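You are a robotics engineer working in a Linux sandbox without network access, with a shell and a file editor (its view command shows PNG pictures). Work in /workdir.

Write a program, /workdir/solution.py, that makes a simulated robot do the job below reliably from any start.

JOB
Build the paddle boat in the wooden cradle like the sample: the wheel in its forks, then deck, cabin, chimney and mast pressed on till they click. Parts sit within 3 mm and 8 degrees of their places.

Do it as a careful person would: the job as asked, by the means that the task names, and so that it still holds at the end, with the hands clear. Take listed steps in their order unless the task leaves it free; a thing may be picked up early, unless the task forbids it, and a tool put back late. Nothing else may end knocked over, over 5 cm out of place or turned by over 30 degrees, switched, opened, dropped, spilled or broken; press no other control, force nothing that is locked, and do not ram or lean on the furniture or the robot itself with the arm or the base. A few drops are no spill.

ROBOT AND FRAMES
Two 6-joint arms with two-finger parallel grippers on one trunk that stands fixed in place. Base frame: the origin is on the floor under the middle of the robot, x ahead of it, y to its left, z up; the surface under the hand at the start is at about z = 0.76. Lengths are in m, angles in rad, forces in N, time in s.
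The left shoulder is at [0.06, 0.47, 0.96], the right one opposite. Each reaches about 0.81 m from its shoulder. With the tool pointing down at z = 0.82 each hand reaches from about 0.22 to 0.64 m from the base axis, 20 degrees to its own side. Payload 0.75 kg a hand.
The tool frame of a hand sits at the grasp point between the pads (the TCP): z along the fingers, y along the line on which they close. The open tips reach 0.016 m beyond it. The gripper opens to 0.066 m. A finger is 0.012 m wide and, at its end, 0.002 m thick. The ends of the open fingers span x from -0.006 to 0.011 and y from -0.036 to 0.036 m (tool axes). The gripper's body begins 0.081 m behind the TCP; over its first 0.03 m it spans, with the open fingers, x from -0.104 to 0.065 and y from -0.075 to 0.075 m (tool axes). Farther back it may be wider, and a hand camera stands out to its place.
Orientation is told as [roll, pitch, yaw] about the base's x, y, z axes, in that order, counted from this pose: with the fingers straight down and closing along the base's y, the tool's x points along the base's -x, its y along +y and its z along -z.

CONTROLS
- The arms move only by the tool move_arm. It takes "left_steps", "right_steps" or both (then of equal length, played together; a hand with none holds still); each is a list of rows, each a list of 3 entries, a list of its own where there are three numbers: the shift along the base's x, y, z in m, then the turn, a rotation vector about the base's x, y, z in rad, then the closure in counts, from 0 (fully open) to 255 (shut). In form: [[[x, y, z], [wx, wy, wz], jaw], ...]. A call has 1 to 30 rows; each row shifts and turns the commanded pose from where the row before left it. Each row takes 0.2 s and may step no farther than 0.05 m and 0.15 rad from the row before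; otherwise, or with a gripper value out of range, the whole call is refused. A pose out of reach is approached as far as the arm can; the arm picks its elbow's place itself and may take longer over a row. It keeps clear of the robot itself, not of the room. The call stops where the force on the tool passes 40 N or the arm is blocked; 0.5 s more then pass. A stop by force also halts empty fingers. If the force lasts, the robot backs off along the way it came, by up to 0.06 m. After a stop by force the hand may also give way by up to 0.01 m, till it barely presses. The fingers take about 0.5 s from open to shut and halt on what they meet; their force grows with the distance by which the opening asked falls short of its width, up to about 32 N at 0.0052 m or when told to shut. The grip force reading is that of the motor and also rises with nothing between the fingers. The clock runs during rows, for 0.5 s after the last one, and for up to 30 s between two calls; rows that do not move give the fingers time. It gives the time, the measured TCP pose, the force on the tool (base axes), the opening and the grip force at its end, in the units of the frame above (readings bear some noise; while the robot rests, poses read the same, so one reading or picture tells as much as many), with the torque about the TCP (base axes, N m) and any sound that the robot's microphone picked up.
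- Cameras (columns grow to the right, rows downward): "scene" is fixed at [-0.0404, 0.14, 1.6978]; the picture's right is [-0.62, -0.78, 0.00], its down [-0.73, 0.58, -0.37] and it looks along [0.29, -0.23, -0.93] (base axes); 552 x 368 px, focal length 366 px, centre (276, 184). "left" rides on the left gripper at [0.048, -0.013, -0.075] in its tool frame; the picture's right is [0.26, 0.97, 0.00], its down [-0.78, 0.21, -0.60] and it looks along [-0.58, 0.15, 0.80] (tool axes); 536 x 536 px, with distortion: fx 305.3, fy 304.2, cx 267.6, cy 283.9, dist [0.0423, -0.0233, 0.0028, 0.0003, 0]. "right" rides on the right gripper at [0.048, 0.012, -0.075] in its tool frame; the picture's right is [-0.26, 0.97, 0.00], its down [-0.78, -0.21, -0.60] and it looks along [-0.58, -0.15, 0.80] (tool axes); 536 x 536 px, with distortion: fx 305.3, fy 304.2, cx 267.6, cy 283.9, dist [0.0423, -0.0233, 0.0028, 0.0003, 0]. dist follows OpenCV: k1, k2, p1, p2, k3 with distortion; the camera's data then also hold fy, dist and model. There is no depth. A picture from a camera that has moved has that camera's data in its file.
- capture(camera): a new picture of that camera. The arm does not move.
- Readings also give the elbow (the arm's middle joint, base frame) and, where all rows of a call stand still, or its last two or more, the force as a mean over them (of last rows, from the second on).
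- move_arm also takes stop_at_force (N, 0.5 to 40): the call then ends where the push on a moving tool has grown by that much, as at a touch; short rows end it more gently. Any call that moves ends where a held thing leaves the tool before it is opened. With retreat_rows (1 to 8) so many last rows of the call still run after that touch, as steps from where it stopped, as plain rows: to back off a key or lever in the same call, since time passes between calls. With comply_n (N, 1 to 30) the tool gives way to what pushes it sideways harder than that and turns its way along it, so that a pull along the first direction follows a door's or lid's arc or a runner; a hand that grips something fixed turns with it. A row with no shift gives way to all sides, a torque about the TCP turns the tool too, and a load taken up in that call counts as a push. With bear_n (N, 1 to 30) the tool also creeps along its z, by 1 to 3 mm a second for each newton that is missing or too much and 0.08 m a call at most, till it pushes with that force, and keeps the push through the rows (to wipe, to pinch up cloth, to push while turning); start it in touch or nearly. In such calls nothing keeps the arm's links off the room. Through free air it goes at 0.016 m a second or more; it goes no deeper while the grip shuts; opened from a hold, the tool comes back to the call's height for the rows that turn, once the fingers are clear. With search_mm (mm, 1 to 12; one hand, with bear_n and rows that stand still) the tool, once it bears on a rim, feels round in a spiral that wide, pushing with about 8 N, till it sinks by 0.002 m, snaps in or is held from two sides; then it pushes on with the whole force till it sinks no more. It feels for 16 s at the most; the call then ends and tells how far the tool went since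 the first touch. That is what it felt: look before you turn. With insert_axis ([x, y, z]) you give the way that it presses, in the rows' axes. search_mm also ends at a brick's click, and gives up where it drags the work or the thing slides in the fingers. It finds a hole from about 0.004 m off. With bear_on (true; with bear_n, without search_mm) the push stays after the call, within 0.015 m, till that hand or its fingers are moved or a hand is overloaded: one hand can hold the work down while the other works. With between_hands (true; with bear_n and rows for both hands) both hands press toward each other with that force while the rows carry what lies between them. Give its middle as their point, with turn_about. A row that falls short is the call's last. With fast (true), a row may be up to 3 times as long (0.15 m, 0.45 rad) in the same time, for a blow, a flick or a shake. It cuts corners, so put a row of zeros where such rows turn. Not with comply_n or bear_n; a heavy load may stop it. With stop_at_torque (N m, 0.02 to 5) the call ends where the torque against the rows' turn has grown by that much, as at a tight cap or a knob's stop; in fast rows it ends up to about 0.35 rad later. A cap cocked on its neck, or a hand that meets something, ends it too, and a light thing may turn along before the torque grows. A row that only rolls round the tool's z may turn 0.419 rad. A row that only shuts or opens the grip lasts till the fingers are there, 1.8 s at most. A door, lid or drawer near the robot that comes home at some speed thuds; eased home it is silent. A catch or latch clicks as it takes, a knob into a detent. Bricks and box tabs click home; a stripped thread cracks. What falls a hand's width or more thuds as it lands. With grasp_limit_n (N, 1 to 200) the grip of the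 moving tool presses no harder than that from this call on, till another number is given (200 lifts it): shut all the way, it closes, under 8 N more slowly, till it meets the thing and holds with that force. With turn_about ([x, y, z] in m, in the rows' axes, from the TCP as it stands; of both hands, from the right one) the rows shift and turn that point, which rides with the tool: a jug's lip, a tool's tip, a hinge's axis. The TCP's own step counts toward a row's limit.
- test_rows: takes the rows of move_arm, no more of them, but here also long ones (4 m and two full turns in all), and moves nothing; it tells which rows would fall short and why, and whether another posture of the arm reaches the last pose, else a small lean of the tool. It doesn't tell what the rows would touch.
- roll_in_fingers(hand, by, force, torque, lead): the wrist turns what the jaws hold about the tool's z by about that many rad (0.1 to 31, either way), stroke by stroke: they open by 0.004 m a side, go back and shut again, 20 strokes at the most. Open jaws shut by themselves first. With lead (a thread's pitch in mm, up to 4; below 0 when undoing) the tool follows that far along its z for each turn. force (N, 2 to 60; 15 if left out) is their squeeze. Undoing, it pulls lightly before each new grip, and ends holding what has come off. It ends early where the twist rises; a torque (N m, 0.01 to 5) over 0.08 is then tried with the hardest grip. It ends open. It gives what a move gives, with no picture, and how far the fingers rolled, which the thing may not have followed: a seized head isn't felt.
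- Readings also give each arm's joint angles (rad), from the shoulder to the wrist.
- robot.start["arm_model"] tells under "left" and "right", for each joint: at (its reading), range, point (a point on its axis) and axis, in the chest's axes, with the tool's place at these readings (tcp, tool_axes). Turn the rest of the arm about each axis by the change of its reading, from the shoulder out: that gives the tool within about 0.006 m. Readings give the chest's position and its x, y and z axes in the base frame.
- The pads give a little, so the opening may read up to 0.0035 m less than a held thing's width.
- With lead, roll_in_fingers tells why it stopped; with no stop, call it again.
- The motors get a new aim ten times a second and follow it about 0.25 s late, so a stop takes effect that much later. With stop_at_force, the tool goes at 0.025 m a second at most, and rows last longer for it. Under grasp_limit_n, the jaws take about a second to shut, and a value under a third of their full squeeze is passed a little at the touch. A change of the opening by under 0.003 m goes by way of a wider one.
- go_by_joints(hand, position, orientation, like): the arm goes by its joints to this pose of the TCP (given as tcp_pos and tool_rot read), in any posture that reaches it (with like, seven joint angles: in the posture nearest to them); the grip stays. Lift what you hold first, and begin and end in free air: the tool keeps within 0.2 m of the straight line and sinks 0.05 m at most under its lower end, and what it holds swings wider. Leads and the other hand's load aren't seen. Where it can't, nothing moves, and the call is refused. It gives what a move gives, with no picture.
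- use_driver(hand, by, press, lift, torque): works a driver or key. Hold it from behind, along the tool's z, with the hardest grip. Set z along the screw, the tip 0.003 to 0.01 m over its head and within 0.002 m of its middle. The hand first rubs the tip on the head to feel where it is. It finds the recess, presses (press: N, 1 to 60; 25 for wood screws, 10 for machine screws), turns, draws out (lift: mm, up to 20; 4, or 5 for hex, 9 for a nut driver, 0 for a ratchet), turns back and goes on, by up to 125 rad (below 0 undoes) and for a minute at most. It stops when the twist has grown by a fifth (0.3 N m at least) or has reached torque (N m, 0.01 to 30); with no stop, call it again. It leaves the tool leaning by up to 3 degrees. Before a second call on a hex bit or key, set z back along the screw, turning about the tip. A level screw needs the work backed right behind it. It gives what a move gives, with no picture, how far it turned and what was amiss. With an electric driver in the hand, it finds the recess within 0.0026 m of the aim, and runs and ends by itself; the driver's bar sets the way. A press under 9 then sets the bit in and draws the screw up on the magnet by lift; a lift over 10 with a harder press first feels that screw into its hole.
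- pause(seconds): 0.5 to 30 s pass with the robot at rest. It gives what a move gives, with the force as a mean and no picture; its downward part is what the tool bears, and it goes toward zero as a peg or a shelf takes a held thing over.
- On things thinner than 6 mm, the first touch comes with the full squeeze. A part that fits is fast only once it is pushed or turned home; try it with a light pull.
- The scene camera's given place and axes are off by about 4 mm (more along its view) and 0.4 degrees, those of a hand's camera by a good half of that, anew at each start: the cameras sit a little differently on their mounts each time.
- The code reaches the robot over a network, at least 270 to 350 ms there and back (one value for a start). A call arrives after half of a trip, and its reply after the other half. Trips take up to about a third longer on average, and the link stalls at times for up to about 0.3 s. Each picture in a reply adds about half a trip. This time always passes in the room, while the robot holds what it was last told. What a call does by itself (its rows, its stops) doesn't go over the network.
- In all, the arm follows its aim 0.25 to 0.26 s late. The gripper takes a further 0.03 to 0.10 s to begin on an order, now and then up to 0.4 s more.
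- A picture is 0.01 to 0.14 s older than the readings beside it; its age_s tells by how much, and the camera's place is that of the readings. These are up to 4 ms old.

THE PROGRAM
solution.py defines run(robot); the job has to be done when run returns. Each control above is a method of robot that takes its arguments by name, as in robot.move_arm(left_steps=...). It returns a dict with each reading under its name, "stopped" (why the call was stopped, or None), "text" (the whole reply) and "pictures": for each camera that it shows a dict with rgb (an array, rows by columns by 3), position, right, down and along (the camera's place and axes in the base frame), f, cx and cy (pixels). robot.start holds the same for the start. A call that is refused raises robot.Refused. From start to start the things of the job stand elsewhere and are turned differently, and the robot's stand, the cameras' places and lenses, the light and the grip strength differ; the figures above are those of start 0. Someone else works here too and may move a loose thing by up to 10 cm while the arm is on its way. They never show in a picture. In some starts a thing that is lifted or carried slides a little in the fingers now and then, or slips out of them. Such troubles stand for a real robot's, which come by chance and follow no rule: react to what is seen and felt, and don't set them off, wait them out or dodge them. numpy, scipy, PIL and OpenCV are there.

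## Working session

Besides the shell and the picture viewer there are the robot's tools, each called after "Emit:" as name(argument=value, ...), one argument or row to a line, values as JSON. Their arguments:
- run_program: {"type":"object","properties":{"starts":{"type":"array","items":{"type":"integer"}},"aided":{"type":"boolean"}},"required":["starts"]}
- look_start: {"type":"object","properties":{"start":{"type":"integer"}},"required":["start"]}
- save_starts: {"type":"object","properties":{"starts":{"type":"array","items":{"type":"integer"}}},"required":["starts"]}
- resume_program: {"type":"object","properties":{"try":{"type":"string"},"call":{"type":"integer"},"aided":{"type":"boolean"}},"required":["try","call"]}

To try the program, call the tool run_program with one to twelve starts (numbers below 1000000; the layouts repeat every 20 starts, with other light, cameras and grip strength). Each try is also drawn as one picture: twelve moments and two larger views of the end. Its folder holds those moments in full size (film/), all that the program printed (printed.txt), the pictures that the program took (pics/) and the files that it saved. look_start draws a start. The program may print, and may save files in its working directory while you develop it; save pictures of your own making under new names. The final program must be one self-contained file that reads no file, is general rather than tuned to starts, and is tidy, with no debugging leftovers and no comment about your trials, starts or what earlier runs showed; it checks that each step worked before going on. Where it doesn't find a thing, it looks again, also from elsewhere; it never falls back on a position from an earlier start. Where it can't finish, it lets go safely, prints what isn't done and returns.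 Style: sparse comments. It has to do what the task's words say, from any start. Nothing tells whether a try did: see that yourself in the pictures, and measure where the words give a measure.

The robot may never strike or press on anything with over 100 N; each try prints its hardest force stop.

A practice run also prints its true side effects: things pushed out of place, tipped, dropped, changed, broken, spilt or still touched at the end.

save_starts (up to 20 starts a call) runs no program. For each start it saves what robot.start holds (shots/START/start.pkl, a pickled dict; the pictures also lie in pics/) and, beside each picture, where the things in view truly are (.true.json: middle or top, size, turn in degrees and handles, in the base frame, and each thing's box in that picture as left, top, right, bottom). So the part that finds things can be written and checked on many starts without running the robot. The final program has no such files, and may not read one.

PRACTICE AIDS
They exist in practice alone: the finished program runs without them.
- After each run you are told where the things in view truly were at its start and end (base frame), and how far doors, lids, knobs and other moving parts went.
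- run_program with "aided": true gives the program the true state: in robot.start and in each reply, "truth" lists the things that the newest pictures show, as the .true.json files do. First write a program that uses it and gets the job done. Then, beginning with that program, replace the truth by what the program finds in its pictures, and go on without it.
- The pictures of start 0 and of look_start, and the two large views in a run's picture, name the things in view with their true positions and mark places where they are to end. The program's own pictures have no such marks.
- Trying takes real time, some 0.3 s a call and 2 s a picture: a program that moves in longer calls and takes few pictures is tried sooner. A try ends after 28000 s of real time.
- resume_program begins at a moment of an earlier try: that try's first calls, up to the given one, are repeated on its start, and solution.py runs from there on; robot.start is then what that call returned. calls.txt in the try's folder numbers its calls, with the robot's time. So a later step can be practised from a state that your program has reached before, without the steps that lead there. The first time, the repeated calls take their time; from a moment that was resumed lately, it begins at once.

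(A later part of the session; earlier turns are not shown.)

```bash
cd /workdir; wc -l src/*; cat dev/mk.sh dev/final.sh; cat src/f_plan.py
```

```text
   319 src/a_geom.py
   236 src/b_parts.py
   324 src/c_view.py
   311 src/d_arm.py
   543 src/e_world.py
   271 src/f_plan.py
   628 src/g_job.py
  2632 total
cd /workdir; cat src/*.py dev/log.py > solution.py; python -c "import solution"
cd /workdir; cat src/*.py | grep -vE '^\s*dbg2?\(' > solution.py; python -c "import solution"


# ---------------------------------------------------------------- which hand holds a part how

BACK, GRAZE = 55.0, 1.7
SPARE = np.array([0.06, 0.06, 0.22, 0.1, 0.07, 0.12])
MOST_TILT, LEANS = 43 * DEG, (0, 20, -20, 36, -36)
HANDOVER_COST, RELAY_COST = 4.0, 4.5


class Way:
    """An arm's grip on a part that is at T, to take it from there or to leave it there."""

    def __init__(self, arm, grip, T, twin, cost, final=False):
        self.arm, self.grip, self.pose, self.twin = arm, grip, T, twin
        self.cost, self.final = cost, final
        self.hand = T @ twin @ grip.pose
        self.opening = None


class Plan:
    """A pick and an end; between them a meeting of the hands, if the end is the other arm's."""

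    def __init__(self, cost, pick, end, meeting=None):
        self.cost, self.pick, self.end, self.meeting = cost, pick, end, meeting


class Planner:
    def __init__(self, world, part):
        self.world, self.part = world, part
        self.meetings = {}
        self.fittings = self.ways(world.home(part), [g for g in part.grips if g.fits], True)

    @staticmethod
    def effort(arm, H, spare=SPARE):
        """The strain of having the hand at H and backing away from there; None if it is out of reach."""
        angles = [arm.solve(T) for T in (H, H @ shift(z=-BACK), shift(z=40) @ H)]
        if any(q is None or not arm.allows(q, spare) for q in angles):
            return None
        return (arm.strain(angles[0]) + arm.strain(angles[1])) / 2

    def ways(self, T, grips, final=False, holder=None, twins=None):
        out = []
        for twin, grip in itertools.product(twins or self.part.twins, grips):
            H = T @ twin @ grip.pose
            tilt = np.arccos(np.clip(-H[2, 2], -1, 1))
            if tilt > MOST_TILT or abs(H[2, 1]) > 0.3:
                continue
            for arm in [holder] if holder else self.world.arms:
                effort = self.effort(arm, H, 0.03 if holder else SPARE)
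                if effort is not None:
                    cost = grip.cost + effort + (tilt / DEG / (22 if final else 30)) ** 2 + (H[2, 1] / 0.12) ** 2
                    out.append(Way(arm, grip, T, twin, cost + self.part.doubt(grip.pose), final))
        return sorted(out, key=lambda way: way.cost)

    def has_room(self, way):
        """Chooses the opening for a way and adds the cost of a tight spot."""
        if way.opening is None:
            way.opening, best = 0, 99.0
            world, grip = self.world, way.grip
            narrow = min(round(grip.width + 11), 66)
            openings = [(round(grip.opening), 0), (narrow, 0.7), (narrow - 4, 2 + 2 * way.final)]
            but = [self.part] + [t for t in world.parts if way.final and world.on_cradle(t)]
            low = shift(z=GRAZE) @ way.hand
            can_shut = way.final or world.room(hand_shape(round(grip.width) + 2), low, but) > 0
            for opening, cost in openings if can_shut else ():
                hand = hand_shape(opening)
                if cost >= best or apply(low, hand.corners)[:, 2].min() < TABLE or world.room(hand, low, but) <= 0:
                    continue
                room = min(world.room(hand, shift(z=4) @ low @ shift(z=-d), but) for d in (0, 12, 30, BACK))
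                cost += 6 * max(0, 1 - room / 7.5) ** 2 if way.final else 3 * max(0, 1 - room / 5.5) ** 2
                clear = world.least_on(world.uncluttered, apply(low, np.outer((0.5, -0.5), opening * Y)))
                cost += 4 * max(0, 1 - clear / 10)
                if room > 0.8 and cost < best and not way.arm.is_held_back(hand, way.hand):
                    way.opening, best = opening, cost
            way.cost += best
        return way.opening > 0

    def meeting(self, giver, taker):
        """Where and how two hands can both hold the part: the cost, its pose and the twin for the taker."""
        key = (giver.arm, giver.grip, taker.grip)
        if key not in self.meetings:
            twins = self.part.twins[::max(len(self.part.twins) // 8, 1)]
            found = (self.meeting_place(giver, taker, twin) for twin in twins)
            self.meetings[key] = min((m for m in found if m), key=lambda m: m[0], default=None)
        return self.meetings[key]

    def meeting_place(self, giver, taker, twin):
        A, B = giver.grip.pose, twin @ taker.grip.pose
        first, second = hand_shape(round(giver.grip.width + 14)), hand_shape(round(taker.grip.opening))
        apart = min(distance(first, A, second, B @ shift(z=-d)) for d in (0, 15, 35))
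        if angle_between(A[:3, 2], B[:3, 2]) < 75 * DEG or apart < 5:
            return None
        across = unit(A[:3, 2] - B[:3, 2]) * -giver.arm.sign
        up = -unit(A[:3, 2] + B[:3, 2] + 0.01 * A[:3, 0])
        up = unit(up - across * (up @ across))
        level, middle, found = np.array([cross(across, up), across, up]), (A[:3, 3] + B[:3, 3]) / 2, []
        for yaw, roll, pitch in itertools.product((0, -30, 30), (0, -20, 20), range(-150, 181, 30)):
            R = rot_z(yaw * DEG) @ rot_x(roll * DEG) @ rot_y(pitch * DEG) @ level
            if max(R[2] @ A[:3, 2], R[2] @ B[:3, 2]) > 0.1:
                continue
            for x, height in itertools.product((0, 70), (95, 130, 170)):
                T = pose(R, (self.world.cradle.pose[0, 3] + x, 0, TABLE + height) - R @ middle)
                efforts = [self.effort(giver.arm, T @ A), self.effort(taker.arm, T @ B)]
                if None not in efforts:
                    found.append((sum(efforts) + height / 100 + 2 * max(0, 1 - apart / 12), T))
        for cost, T in sorted(found, key=lambda t: t[0]):
            shapes = [(first, T @ A), (second, T @ B), (second, T @ B @ shift(z=-BACK)), (self.part.shape, T)]
            if all(self.world.room(s, S, [self.part]) > 25 and apply(S, s.corners)[:, 2].min() > TABLE + 55
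                   for s, S in shapes):
                return cost, T, twin
        return None

    def best(self, picks, ends, limit=40.0, handover=True):
        """The cheapest plan from one of the picks to one of the ends."""
        best = None
        for pick in picks:
            for end in ends:
                if end.arm is pick.arm and end.grip is pick.grip and pick.cost + end.cost < limit:
                    if self.has_room(pick) and self.has_room(end) and pick.cost + end.cost < limit:
                        best = Plan(pick.cost + end.cost, pick, end)
                        limit = best.cost
        if handover and picks and ends and picks[0].cost + ends[0].cost + HANDOVER_COST < limit:
            givers, takers = self.shortlist(picks), self.shortlist(ends)
            pairs = [(a.cost + b.cost + HANDOVER_COST, a, b) for a in givers for b in takers if a.arm is not b.arm]
            for cost, pick, end in sorted(pairs, key=lambda t: t[0])[:60]:
                meeting = self.meeting(pick, end) if cost + 2 < limit else None
                if meeting and cost + meeting[0] < limit:
                    best = Plan(cost + meeting[0], pick, end, (meeting[1] @ inv(pick.twin), pick.twin @ meeting[2]))
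                    limit = best.cost
        return best

    def shortlist(self, ways):
        """For each arm, the best few ways with different grips that have room."""
        out = {}
        for way in ways:
            key = (way.arm, way.grip)
            if key not in out and sum(arm is way.arm for arm, _ in out) < 8 and self.has_room(way):
                out[key] = way
        return list(out.values())

    def spots(self, avoid):
        """Poses in which the part can be laid on the bare table, the handiest first."""
        world, part, out = self.world, self.part, []
        rests = part.rests[:2 if part is world.mast else 1]
        for x, y, spare in world.bare_spots(part):
            turns = (0,) if part.round and part is not world.wheel else range(0, 360, 30)
            for R, degrees in itertools.product(rests, turns):
                T = part.resting(rot_z(degrees * DEG) @ R, x, y, TABLE)
                if avoid is None or not world.alike(part, T, avoid, 30, 25):
                    reach = max(norm(np.array([x, y]) - arm.shoulder[:2]) for arm in world.arms)
                    out.append((reach / 60 + 3 * max(0, 1 - spare / 40), T))
        out = [t for t in sorted(out, key=lambda t: t[0]) if world.is_bare(part, t[1])]
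        return [T for _, T in out[:60]]

    def relay(self, picks, limit, avoid):
        """The cheapest plan that lays the part down where it can then be taken and fitted."""
        best, found = None, []
        grips = list({way.grip for way in self.shortlist(picks)})
        for T in self.spots(avoid):
            onward = self.best(self.ways(T, self.part.grips), self.fittings, limit - RELAY_COST)
            if onward:
                found.append((onward.cost + RELAY_COST, T))
                plan = self.best(picks, self.ways(T, grips), limit - found[-1][0], handover=False)
                if plan:
                    best, limit = plan, plan.cost + found[-1][0]
        for cost, T in sorted(found, key=lambda t: t[0])[:0 if best else 4]:
            plan = self.best(picks, self.ways(T, self.part.grips), limit - cost)
            if plan:
                best, limit = plan, plan.cost + cost
        return best

    @staticmethod
    def grip_as_held(arm):
        S = inv(arm.grip)
        return Grip(S[:3, 3], S[:3, 1], S[:3, 2], arm.width, min(arm.width + 22, 66), False)

    def way_as_held(self, arm, poses, final=False):
        """The best way to leave the held part at one of these poses as it sits in the fingers, or None."""
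        grip = self.grip_as_held(arm)
        ways = sorted((way for T in poses for way in self.ways(T, [grip], final, arm)), key=lambda way: way.cost)
        return min(itertools.islice(filter(self.has_room, ways), 12), key=lambda way: way.cost, default=None)

    def way_down(self, arm):
        """How to leave the held part on the table: as it lies best, or else as it hangs."""
        world, part = self.world, self.part
        way = self.way_as_held(arm, self.spots(None))
        hanging = DOWNWARD @ arm.grip[:3, :3]
        level = TABLE + max(2.5 - apply(arm.grip, part.shape.corners)[:, 2].max(), 0)
        here = arm.hand()[:2, 3]
        for x, y, _ in sorted(world.bare_spots(part), key=lambda s: norm(s[:2] - here) - 4 * min(s[2], 40)):
            poses = [part.resting(rot_z(a * DEG) @ hanging, x, y, level) for a in range(0, 360, 30)]
            way = way or self.way_as_held(arm, [T for T in poses if world.is_bare(part, T)])
            if way:
                return way
        raise Trouble(f"there is no room to put the {part.name} down")

    def boxed_in(self):
        """Whether the boat, once built, would leave no room to take the part from where it lies."""
        boat = self.world.sample.shape, self.world.cradle.pose
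        picks = filter(self.has_room, self.ways(self.part.pose, self.part.grips))
        return all(distance(hand_shape(way.opening), way.hand, *boat) < 3 for way in picks)

    def ridge(self):
        """Points on the part's top along its length, each with the height of the underside there."""
        shape, T, out = self.part.shape, self.part.pose, []
        size = shape.high - shape.low
        length = size.max() * np.eye(3)[size.argmax()]
        for share in np.linspace(-0.42, 0.42, 11) if size.max() > 60 else (0, -0.2, 0.2):
            point = shape.middle * UP + share * length
            top, under = (100 - 100 * shape.first_hit(point + 100 * s * T[2, :3], point[None])[0][0] for s in (1, -1))
            if min(top, under) > -20:
                out.append((apply(T, point) + top * UP, apply(T, point)[2] - under))
        return out

    def pinches(self):
        """Makeshift grips across any piece of the part, at any turn."""
        part, back, out = self.part, inv(self.part.pose), []
        across = np.arange(-33.0, 34)
        pads = np.array(list(itertools.product((-4.5, 0, 4.5), across, (-1.5, -5, -10, -16))))
        for (top, under), turn, lean in itertools.product(self.ridge(), range(0, 360, 20), LEANS):
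            height = max(under + 1.2 + abs(lean) / 15, top[2] - 21)
            H = back @ pose(attitude(turn * DEG, lean * DEG), (*top[:2], height))
            within = pads[part.shape.depth(apply(H, pads)) < 0, 1]
            if len(within) and 4 < np.ptp(within) < 55:
                width, H = np.ptp(within) + 1, H @ shift(y=(within.min() + within.max()) / 2)
                touching = min(np.sum(within < within.min() + 2), np.sum(within > within.max() - 2))
                cost = 1.5 + 3 / touching + norm(H[:3, 3] - part.shape.middle) / 30
                grip = Grip(H[:3, 3], H[:3, 1], H[:3, 2], width, min(width + 16, 66), False, cost)
                grip.leeway = max(width - 3, 4)
                if distance(hand_shape(round(grip.opening)), grip.pose, part.shape, np.eye(4)) > 2:
                    out.append(grip)
        return self.ways(part.pose, out, twins=[np.eye(4)])

    def plan(self, aside=False):
        """How to fit the part, or to bring it nearer to that; with aside, how to lay it out of the way.

        Where no end is found, the plan is a pick alone; where no hand can grip the part, there is none.
        """
        picks = self.ways(self.part.pose, self.part.grips)
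        plan = None if aside else self.best(picks, self.fittings)
        if plan is None or plan.cost > RELAY_COST + 2 + 6 * (plan.meeting is not None):
            plan = self.relay(picks, plan.cost if plan else 40.0, self.part.pose) or plan
        if plan is None or self.part.doubt(plan.pick.grip.pose) > 2:
            picks = [way for way in picks + self.pinches() if self.part.doubt(way.grip.pose) < 4]
            pick = min(self.shortlist(sorted(picks, key=lambda way: way.cost)), key=lambda way: way.cost, default=None)
            return Plan(pick.cost, pick, None) if pick else None
        return plan

    def drag(self):
        """The arm, the pose of its shut fingertips on the part and the step by which to draw it into the open."""
        world, part, middle = self.world, self.part, self.part.middle()
        steps, hands = [], []
        spots = [np.array([x, y, middle[2]]) for x, y, spare in world.bare_spots(part) if spare > 8]
        for spot in sorted(spots, key=lambda p: norm(p - middle))[:25]:
            step = unit(spot - middle) * np.clip(norm(spot - middle), 25, 50)
            room = min(world.room(part.shape, shift(*(s * step + 4 * UP)) @ part.pose, [part]) for s in (0.3, 0.6, 1))
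            cost = 6 * max(0, 1 - room / 6) + min(norm(spot - arm.shoulder) for arm in world.arms) / 150
            steps.append((cost + norm(spot - middle) / 40, step))
        for (top, _), turn, lean in itertools.product(self.ridge(), range(0, 360, 30), LEANS):
            H = pose(attitude(turn * DEG, lean * DEG), top)
            cost = norm(top - middle) / 15 + (lean / 25) ** 2 + 2 * abs(H[:3, 0] @ part.pose[:3, 2])
            hands.append((cost + part.doubt(inv(part.pose) @ H), H))
        hands = [H for _, H in sorted(hands, key=lambda t: t[0]) if world.room(hand_shape(0), H, [part]) > 2]
        for _, step in sorted(steps, key=lambda t: t[0])[:6]:
            for H, arm in itertools.product(hands, world.arms):
                poses = [shift(*v) @ H for v in (step, step / 2, ORIGIN, 30 * UP)]
                if all(self.effort(arm, T) is not None and world.room(hand_shape(0), T, [part]) > 2
                       and not arm.is_held_back(hand_shape(0), T) for T in poses):
                    return arm, H, step
        raise Trouble(f"neither hand can get at the {part.name}")
```

```bash
cd /workdir; cat src/g_job.py | head -520
```

```text
# ---------------------------------------------------------------- the job

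# How far above its place a part begins to go in and is safely in, and how finely it is aimed (mm, tilt and turn).
ENTRY = {"hull": 8.0, "wheel": 22.0, "deck": 6.0, "cabin": 4.6, "chimney": 5.5, "mast": 5.5}
INSIDE = {"hull": 4.0, "wheel": 4.0, "deck": 5.6, "cabin": 3.1, "chimney": 4.0, "mast": 4.0}
FINENESS = {"hull": (1.0, 1.5, 0.8), "wheel": (0.6, 2.0, 1.5), "deck": (0.6, 1.2, 0.6), "cabin": (0.5, 1.8, 1.5),
            "chimney": (0.4, 2.0, 6.0), "mast": (0.35, 1.8, 2.5)}
# Where shut fingertips press a part home, in its own frame.
TOPS = {"deck": [(x, 0, 0) for x in (-10, 33, 38, 64)] + [(42, 16, 0), (42, -16, 0), (-24, 19, 0), (-24, -19, 0)],
        "cabin": [(0, 0, 29.5)], "chimney": [(0, 0, 38.3)], "mast": [(0, 0, 60.4)]}
FORCES = (4, 8, 12, 17, 23)
MOST_SKEW = 6 * DEG
OVERVIEW = [(350, 300), (350, 80), (350, -280), (350, -80)]
MOST_STEPS, MOST_TROUBLES = 80, 20


def fineness(mm, tilt, turn):
    return firmness((mm, mm, 0.1), (tilt, tilt, turn))


class Job:
    def __init__(self, robot):
        self.link = Link(robot)
        self.arms = [Arm(self.link, side) for side in ("left", "right")]
        self.world = World(self.link, self.arms)
        self.surveyed, self.pressed, self.skew = False, None, 0.0

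    # -------- finding things

    def sweep(self, points):
        """Pictures from above these points of the table."""
        world, views = self.world, []
        for arm in self.arms:
            for point in points:
                if world.nearest_arm(np.r_[point, TABLE]) is arm:
                    views += world.views_of(arm, np.r_[point, TABLE], 310, 1)
        return views

    def survey(self):
        world, pictures = self.world, self.link.robot.start["pictures"]
        first = [arm.view(pictures[arm.side]) for arm in self.arms]
        for arm, view in zip(self.arms, first):
            arm.fit_mount([view])
        scene = world.scene()
        for thing in world.things[:3]:
            world.locate_roughly(thing, [scene])
        views = self.sweep(OVERVIEW)
        for arm, view in zip(self.arms, first):
            arm.fit_mount([view] + [v for v in views if v.arm is arm])
        for thing in world.things[:3]:
            if thing.pose is None:
                world.locate_roughly(thing, [v.arm.place_view(v) for v in views])
        if world.cradle.pose is None:
            raise Trouble("the cradle is nowhere to be seen")
        for arm in self.arms[::-1]:
            close = world.views_of(arm, world.cradle.middle(), 200, 5, spread=True)
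            if not world.calibrate(arm, close):
                raise Trouble("the cradle cannot be measured")
            views += close[:2]
        views = [world.place_scene(scene)] + [v.arm.place_view(v) for v in views]
        for thing in (world.sample, world.rack):
            world.locate_roughly(thing, views[:1])
        for thing in world.parts:
            world.locate_roughly(thing, views)
        world.note_table(views[:5])
        self.surveyed = True

    def take_stock(self):
        """Looks for all the loose parts again, since they may have been moved."""
        world = self.world
        views = self.sweep(OVERVIEW) + [world.scene()]
        for part in world.parts:
            if not part.in_place:
                world.locate_roughly(part, views)

    def inspect(self, part):
        """Looks closely at where the part is thought to be. Tells whether it is there."""
        world, middle = self.world, part.middle()
        views = world.views_of(world.nearest_arm(middle), middle, 135 + 0.8 * part.shape.radius, 2, [part])
        if not views or not world.identify(part, views):
            return False
        for other in world.placed([part]):
            if other.stay is None and not other.in_place and other is not world.sample:
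                if distance(other.shape, other.pose, part.shape, part.pose) < 30:
                    world.identify(other, [v.arm.place_view(v) for v in views], 30)
        return True

    def find(self, part):
        world = self.world
        if part.pose is not None and self.inspect(part):
            return
        grid = list(itertools.product((280, 480), range(-330, 450, 150)))
        for look in (lambda: [world.scene()], lambda: self.sweep(grid)):
            dbg("  seeking", part.name)
            part.pose, part.stay = None, None
            for T in world.likely_poses(part, look())[:3] + [world.home(part)]:
                part.pose = T
                if self.inspect(part):
                    return
        part.pose = None
        raise Trouble(f"the {part.name} is nowhere to be seen")

    def confirm(self, arm, part):
        """The pose of a part that the hand is coming to."""
        before = part.pose
        T = self.world.refit(part, arm.view())
        if T is None or not self.world.alike(part, T, before, 5, 10):
            part.stay = None
            raise Trouble(f"the {part.name} is not where it was")
        return T

    def check_grip(self, arm, views=None):
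        views = views or [arm.view()]
        if not self.world.measure_grip(arm, views):
            raise Trouble(f"the {arm.held.name} is not in the fingers as it was")
        return views[0]

    # -------- taking and leaving

    def close_on(self, way, part, T, held, pressing=False):
        """Grips a part that is at T; held is the hand's planned pose in the part's frame."""
        arm = way.arm
        arm.set_jaw(0, relax=pressing)
        if abs(arm.width - way.grip.width) > way.grip.leeway:
            part.note_miss(way.grip.pose)
            raise Trouble(f"the fingers missed the {part.name}")
        grip = inv(arm.hand()) @ T
        arm.held = part
        arm.grip = arm.taken = shift(y=-(grip @ held)[1, 3]) @ grip

    def grasp(self, part, way):
        world, arm, firm = self.world, way.arm, fineness(0.9, 2.0, 2.0)
        world.park(world.other(arm))
        world.travel(arm, way.hand @ shift(z=-BACK), way.opening)
        held = inv(part.pose) @ way.hand
        H = self.confirm(arm, part) @ held
        arm.line(H @ shift(z=-28))
        T = self.confirm(arm, part)
        H = T @ held
        arm.line(shift(z=9) @ H)
        arm.poise(H, ORIGIN, firm, 9)
        poised, slack = arm.q, 0.9 if part in (world.deck, world.mast) else 1.6
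        for attempt in range(6):
            arm.creep(arm.trim(H, ORIGIN, firm, [1])[0], [1], poised)
            if abs(gap(arm.hand(), H)[2]) < slack + 0.15 * attempt or arm.borne > 8:
                break
        dbg("  at grip", attempt, mmdeg(gap(arm.hand(), H)))
        if gap(arm.hand(), H)[2] > 6:
            part.note_miss(way.grip.pose)
            raise Trouble(f"something keeps the fingers from the {part.name}")
        self.close_on(way, part, T, held, attempt > 1 or arm.borne > 8)
        part.pose, part.stay = None, None

    def pick(self, part, way):
        self.grasp(part, way)
        part.clicked, part.failures = False, 0
        way.arm.line(shift(z=35) @ way.arm.hand())
        self.check_grip(way.arm)

    def let_go(self, arm, opening):
        part, T = arm.held, arm.hand() @ arm.grip
        part.pose, arm.held = T, None
        width = arm.width
        arm.set_jaw(opening, relax=True)
        if arm.width < opening - 2.5:
            dbg("  fingers blocked at", arm.width)
            arm.set_jaw((arm.width + width) / 2 + 0.3)
        arm.back_off(BACK)

    def goal(self, arm, T, way):
        """The hand's pose that puts the part at T as it now sits in the fingers."""
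        H = T @ way.twin @ inv(arm.grip)
        if arm.held.round or (arm.held is self.world.mast and not way.final):
            axis = T[:3, 2]
            spin = rot(axis * (rotvec(way.hand[:3, :3] @ H[:3, :3].T) @ axis))
            H = pose(spin, T[:3, 3] - spin @ T[:3, 3]) @ H
        return H

    def lay_down(self, arm, way, measure=True):
        firm = fineness(3, 1.0, 4)
        self.world.travel(arm, shift(z=25) @ self.goal(arm, way.pose, way))
        if measure:
            self.check_grip(arm)
        H = self.goal(arm, way.pose, way)
        arm.line(shift(z=9) @ H)
        arm.poise(H, ORIGIN, firm, 9)
        arm.lower([arm.trim(shift(z=z) @ H, ORIGIN, firm, [1])[0] for z in (5, 2, 0, -1.5)])
        self.let_go(arm, way.opening)

    def hand_over(self, giver, way, planned):
        world, part, taker = self.world, giver.held, way.arm
        planner = Planner(world, part)
        meeting = planner.meeting(Way(giver, planner.grip_as_held(giver), np.eye(4), np.eye(4), 0), way)
        T, twin = meeting[1:] if meeting else planned
        held = twin @ way.grip.pose
        world.travel(giver, T @ inv(giver.grip))
        own_view = self.check_grip(giver)
        T = giver.hand() @ giver.grip
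        world.travel(taker, T @ held @ shift(z=-BACK), way.grip.opening)
        for back in (24, 0):
            others = [(hand_shape(round(giver.width)), giver.hand())]
            view = taker.view()
            firm = firmness(2.5, (1.5, 4, 1.5)) + depth_kept(view, giver.hand())
            fit = world.seek_held([view], part, giver.hand(), T, firm, others)
            dbg("  other hand sees", mmdeg(gap(fit.pose, T)), fit.share, fit.count)
            if fit.share < 0.5 or fit.count < 14:
                raise Trouble(f"the {part.name} is not seen in the other hand")
            T = fit.pose
            hand = giver.hand(own_view.q)
            depth = world.fit_held([own_view], part, hand, T, firmness(2.5, 1) + depth_kept(own_view, hand), ())
            if depth.share > 0.6:
                ray = unit(part.middle(T) - view.pose[:3, 3])
                T = shift(*(ray * (ray @ (part.middle(depth.pose) - part.middle(T))))) @ T
            dbg("  depth", depth.share, np.round((T - fit.pose)[:3, 3], 1))
            taker.line(T @ held @ shift(z=-back), 8)
        dbg("  taker at", mmdeg(gap(taker.hand(), T @ held)))
        self.close_on(way, part, T, held)
        giver.held = None
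        giver.set_jaw(giver.width + 14)
        giver.back_off(BACK)
        world.park(giver)
        self.check_grip(taker)

    def come_down(self, arm, part, H, firm):
        """Sets shut fingertips on a part, at H."""
        self.world.park(self.world.other(arm))
        self.world.travel(arm, shift(z=30) @ H, 0)
        if part.in_place:
            before = part.pose
            self.world.base(arm.view())
            H = part.pose @ inv(before) @ H
        arm.poise(H, ORIGIN, firm, 10)
        arm.lower([arm.trim(shift(z=z) @ H, ORIGIN, firm, [1])[0] for z in (6, 3, 1, -1)])
        dbg("  fingertips on", part.name, np.round(gap(arm.hand(), H)[:3], 1), arm.borne)

    def drag(self, part):
        """Draws a part that cannot be gripped where it lies a little way into the open."""
        part.failures = 0
        arm, H, step = Planner(self.world, part).drag()
        self.come_down(arm, part, H, fineness(0.8, 3, 6))
        part.missed.append(inv(part.pose) @ H)
        part.pose, part.stay = shift(*step / 2) @ part.pose, None
        arm.wipe(step, 3)
        arm.line(shift(z=35) @ arm.hand(), 8)
        self.find(part)

    # -------- fitting

    def look_past(self, arm, H):
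        """Measures the boat from beside the place, where a long part in the hand does not hide it."""
        world, sides = self.world, []
        for side in (62, -62):
            poses = (shift(*(z * UP + side * world.cradle.pose[:3, 1])) @ H for z in (40, 55, 70, 90))
            sides += itertools.islice((B for B in poses if arm.solve(B) is not None
                                       and world.gaps(arm, B, arm.width)[0] > 13), 1)
        for B in sorted(sides, key=lambda B: arm.strain(arm.solve(B)) + B[2, 3] / 30):
            world.travel(arm, B)
            if world.base(self.check_grip(arm)) is not None:
                return
        if sides:
            raise Trouble("the place for the part is not as it was")

    def post_watcher(self, arm):
        """Brings the other hand to where it sees the held part's place from the side, if it can get there."""
        world, other = self.world, self.world.other(arm)
        for height, leans in ((12, (-60, -45, 45, 60)), (32, (-60, -45, -30, 30, 45, 60))):
            H = world.viewpoint(other, apply(world.home(arm.held), height * UP), 205, [arm.hand()], leans=leans)
            if H is not None:
                world.travel(other, H, 66)
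                return other
            dbg("  no watcher")
        return None

    def sight(self, arm, watcher, must_see=False):
        """Measures the held part in the fingers, and gives its place as the hand finds it."""
        world, part = self.world, arm.held
        side = watcher and watcher.view()
        seen = side and world.base(side)
        views = [arm.view()]
        base = world.base(views[0])
        if must_see and base is None and seen is None:
            raise Trouble("the boat is not where it was")
        home = world.home(part) if base is None else base @ part.home
        if seen is not None:
            side.pose = home @ inv(seen @ part.home) @ side.pose
            side.blind |= grown(side.paint(hand_shape(round(arm.width)).solids, arm.hand()), 2)
            views.append(side)
        self.check_grip(arm, views)
        return home

    def line_up(self, arm, way, lead, watched):
        """Brings the held part to rest over its place, off by the lead. Gives the hand's pose at home,
        the point that goes in and the hand that looks on."""
        world, part = self.world, arm.held
        entry, firm, long = ENTRY[part.name], fineness(*FINENESS[part.name]), part.name in ("hull", "deck")
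        if long:
            self.look_past(arm, self.goal(arm, world.home(part), way))
        world.travel(arm, shift(z=entry + 16) @ self.goal(arm, world.home(part), way))
        watcher = self.post_watcher(arm) if watched else None
        for look in range(5):
            H = self.goal(arm, self.sight(arm, watcher, not (look or long)), way)
            point = apply(arm.grip, (0, 0, -entry * (part in (world.chimney, world.mast))))
            over = shift(*(lead + entry * UP)) @ H
            miss = arm.trim(over, point, firm, [1])[1]
            dbg("  look", miss)
            if look and miss < 1.3 + 0.1 * look:
                break
            arm.poise(over, point, firm, 8)
        return H, point, watcher

    def insert(self, arm, H, point, lead):
        """Lowers the held part into its place and presses it till it clicks.
        Tells whether it is home, and how far aside it came down."""
        world, part, link = self.world, arm.held, self.link
        entry, firm = ENTRY[part.name], fineness(*FINENESS[part.name])
        pegged = part in (world.cabin, world.chimney, world.mast)
        sounds, aimed = link.snaps + link.pops, shift(*lead) @ H
        path = [arm.trim(shift(z=entry + z) @ aimed, point, firm, [1])[0] for z in (4, 1, -1.5)]
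        heights = np.linspace(entry - 3, -1, 2 + int(entry / 4))
        arm.lower(path + [arm.trim(shift(z=z) @ aimed, point, firm, [1, 3, 4, 5])[0] for z in heights])
        touch, aside = arm.q, (apply(arm.hand(), point) - apply(H, point)) * (1, 1, 0)
        for force in FORCES:
            high = (apply(arm.hand(), point) - apply(H, point))[2]
            dbg("  down", np.round(apply(arm.hand(), point) - apply(H, point), 1), link.reading[arm.side + "_force"], force)
            if link.snaps + link.pops > sounds or (part.name not in TOPS and high < 2):
                return True, aside
            if force > 17 or high > 12 or (force > 8 and (high > INSIDE[part.name] or not pegged)):
                break
            if high > INSIDE[part.name]:
                touch = arm.steered(shift(z=high) @ H, point)
            arm.push(touch, point, force)
        return False, aside

    def is_in(self, arm, watcher):
        """Looks whether the held part is so far in its place that it can be let go."""
        world, part = self.world, arm.held
        if part.name != "hull":
            world.settle_boat()
        home = self.sight(arm, watcher)
        T = arm.hand() @ arm.grip
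        dbg("  seen", mmdeg(gap(T, home)))
        high = (T - home)[2, 3]
        return high < INSIDE[part.name] and world.alike(part, shift(z=-high) @ T, home, 3, 8)

    def withdraw(self, arm):
        """Lifts the held part off its place. If it clicks at the last moment, it is set down again."""
        H, snaps = arm.hand(), self.link.snaps
        arm.line(shift(z=20) @ H, 6)
        if self.link.snaps > snaps:
            arm.line(shift(z=-4) @ H, 4)
        return self.link.snaps == snaps

    def fit_on(self, arm):
        world, part, lead = self.world, arm.held, ORIGIN
        for attempt in range(7 if part is world.mast else 4):
            way = Planner(world, part).way_as_held(arm, [world.home(part)], True)
            if way is None:
                raise Trouble(f"the {part.name} cannot be fitted as it sits in the fingers")
            H, point, watcher = self.line_up(arm, way, lead, attempt > 0 or part in (world.chimney, world.mast))
            snaps = self.link.snaps
            try:
                home, aside = self.insert(arm, H, point, lead)
                home = home or self.is_in(arm, watcher)
                world.park(world.other(arm))
                # While the hand bears on it, a part may still find its way and click.
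                home = home or self.link.snaps > snaps or not self.withdraw(arm)
            finally:
                part.clicked = part.name in TOPS and self.link.snaps > snaps
            if home:
                self.let_go(arm, way.opening)
                return self.check_fit(arm, part)
            lead = np.clip(lead - 0.5 * aside, -2, 2)
        raise Trouble(f"the {part.name} does not go in")

    def look_over(self, count):
        """Trued views of the boat."""
        world, middle = self.world, self.world.boat.middle()
        return [world.trued(v) for v in world.views_of(world.nearest_arm(middle), middle, 190, count, world.parts)]

    def check_seat(self, views):
        """Makes sure that the boat sits in the cradle, with more views if it seems not to."""
        world = self.world
        if not (world.seated(views) or world.seated(self.look_over(3))):
            world.boat.in_place, world.boat.stay = False, None
            raise Trouble("the boat does not sit in the cradle")

    def check_fit(self, arm, part):
        """Looks whether the part that was just let go sits in its place."""
        world, left_at = self.world, part.pose
        views = [arm.view()] + world.views_of(arm, part.middle(), 150 + part.shape.radius / 2, 1, world.parts,
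                                              before=[arm.hand()])
        views = [world.trued(view) for view in views]
        if part.clicked:
            part.in_place = True
            world.grow_boat(world.boat.pose)
            self.check_seat(views)
        starts = ((world.home(part), firmness(1.2, (1.2, 1.2, 4))), (left_at, firmness(2, 4)))
        spins = (0, 12, -12, 25, -25, 40, -40) if part is world.mast else (0,)
        fit = max((Fit(views, part.shape, T @ pose(rot_z(a * DEG)), firm, (8, 5, 3, 2), world.in_front(part))
                   for T, firm in starts for a in spins), key=lambda f: f.merit)
        dbg(" ", part.name, "sits", mmdeg(gap(inv(world.home(part)) @ fit.pose, np.eye(4))), fit.share, "snaps", self.link.snaps, "pops", self.link.pops)
        part.pose, part.stay = fit.pose, None
        if not self.take_as_fitted(part, fit.share > 0.5):
            raise Trouble(f"the {part.name} does not sit in its place")

    def take_as_fitted(self, part, seen=True):
        """Makes a part one with the boat if it is seen in its place; it may still want a press."""
        world, home = self.world, self.world.home(part)
        lowered = shift(z=-np.clip((part.pose - home)[2, 3], 0, 2.5 * (part.name in TOPS))) @ part.pose
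        if part is world.mast:
            self.skew = heading(inv(home) @ part.pose)
            lowered = lowered @ pose(rot_z(-self.skew))
        fitted = part.in_place = seen and world.alike(part, lowered, home, *((5, 12) if part.clicked else (2.8, 6)))
        if fitted or part.name != "hull":
            world.grow_boat(part.pose if part.name == "hull" else world.boat.pose)
        return fitted

    def turn_mast(self):
        """Turns the mast in its hole till its flag points aft."""
        world, mast = self.world, self.world.mast
        planner, T = Planner(world, mast), mast.pose @ pose(rot_z(self.skew))
        plan = planner.best(planner.ways(T, mast.grips), planner.fittings, handover=False)
        if plan is None:
            raise Trouble("neither hand can turn the mast")
        mast.in_place = False
        world.grow_boat(world.boat.pose)
        world.begin_stay(mast, T, firmness(0.5, (0.5, 0.5, 5)))
        arm = plan.pick.arm
        self.grasp(mast, plan.pick)
        for _ in range(3):
            home = self.sight(arm, None)
            turn = -heading(inv(home) @ arm.hand() @ arm.grip)
            dbg("  turn", turn / DEG)
            if abs(turn) < 2 * DEG:
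                break
            arm.line(home @ pose(rot_z(turn)) @ inv(home) @ arm.hand())
        self.let_go(arm, plan.end.opening)
        self.check_fit(arm, mast)
        if abs(self.skew) > MOST_SKEW:
            raise Trouble("the mast's flag does not point aft")

    def thumb(self, part):
        """Presses on a part that is in its place with shut fingertips, till it clicks."""
        world, ways = self.world, []
        for top, turn, lean in itertools.product(TOPS[part.name], range(0, 360, 30), (0, 12, -12, 25, -25)):
            H = part.pose @ pose(attitude(turn * DEG, lean * DEG), top)
            room = min(world.room(hand_shape(0), shift(z=z) @ H, [part, world.hull]) for z in (0, 20))
            for arm in self.arms if room > 3 else ():
                effort = Planner.effort(arm, H)
                if effort is not None:
                    swung = [arm.hand(arm.solve(H) - (0, a, 0, 0, 0, 0)) for a in (0.03, 0.06)]
                    least = min([room] + [world.room(hand_shape(0), T, [part, world.hull]) for T in swung])
                    ways.append((effort + (lean / 15) ** 2 + 9 * max(0, 1 - least / 8) + abs(top[0] - 8) / 20, arm, H))
        if not ways:
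            return print(f"neither hand can press on the {part.name}")
        _, arm, H = min(ways, key=lambda way: way[0])
        snaps = self.link.snaps
        self.come_down(arm, part, H, fineness(0.6 if part is world.mast else 1.2, 2.5, 5))
        touch = arm.q
        for force in FORCES[:4 if part is world.mast else None]:
            if self.link.snaps == snaps:
                arm.push(touch, ORIGIN, force)
                dbg("  thumb", force, np.round(gap(arm.hand(), H)[:3], 1), arm.borne)
        part.clicked |= self.link.snaps > snaps
        arm.line(shift(z=35) @ arm.hand(), 8)
        world.settle_boat()

    def latch(self, thoroughly=False):
        """Presses on the fitted parts till as many clicks hold as there are parts that click."""
        link, parts = self.link, [p for p in self.world.parts[::-1] if p.in_place and p.name in TOPS]
        for _ in range(3):
            if not thoroughly and self.pressed == (len(parts), link.pops):
                return
            pops = link.pops
            for part in sorted(parts, key=lambda p: p.clicked):
                if thoroughly or link.snaps - link.pops < len(parts):
                    self.thumb(part)
            self.pressed, thoroughly = (len(parts), pops), False

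    def review(self):
        """Looks the boat over; a part that is gone from it is loose again."""
        world, views = self.world, self.look_over(2)
        if not views:
            return
        self.check_seat(views)
        covered = world.deck.in_place or world.on_cradle(world.deck)
        for part in [p for p in world.parts[1 + covered:] if p.in_place]:
            fit = Fit(views, part.shape, part.pose, firmness(1, 1.5), (4, 3, 2), world.in_front(part))
            dbg("  review", part.name, fit.share, fit.expected)
            if fit.expected > 30 and fit.share < 0.35:
                part.in_place = part.clicked = False
                world.grow_boat(world.boat.pose)
                raise Trouble(f"the {part.name} has left its place")

    # -------- the whole

    def carry_out(self, part, aside=False):
        plan = Planner(self.world, part).plan(aside)
        if plan is None or part.failures >= 3:
            return self.drag(part)
        dbg(part.name, plan.pick.arm.side, plan.end and plan.end.arm.side, plan.end and plan.end.final, round(plan.cost, 1))
        self.pick(part, plan.pick)
        if plan.meeting:
            self.hand_over(plan.pick.arm, plan.end, plan.meeting)
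        end = plan.end or Planner(self.world, part).way_down(plan.pick.arm)
        if end.final:
            self.fit_on(end.arm)
        else:
            self.lay_down(end.arm, end)

    def reseat(self):
        """Puts the boat, which is out of its place, back into the cradle."""
        world = self.world
        try:
            self.find(world.boat)
        except Trouble:
            if world.boat.pose is None:
                world.shed()
```

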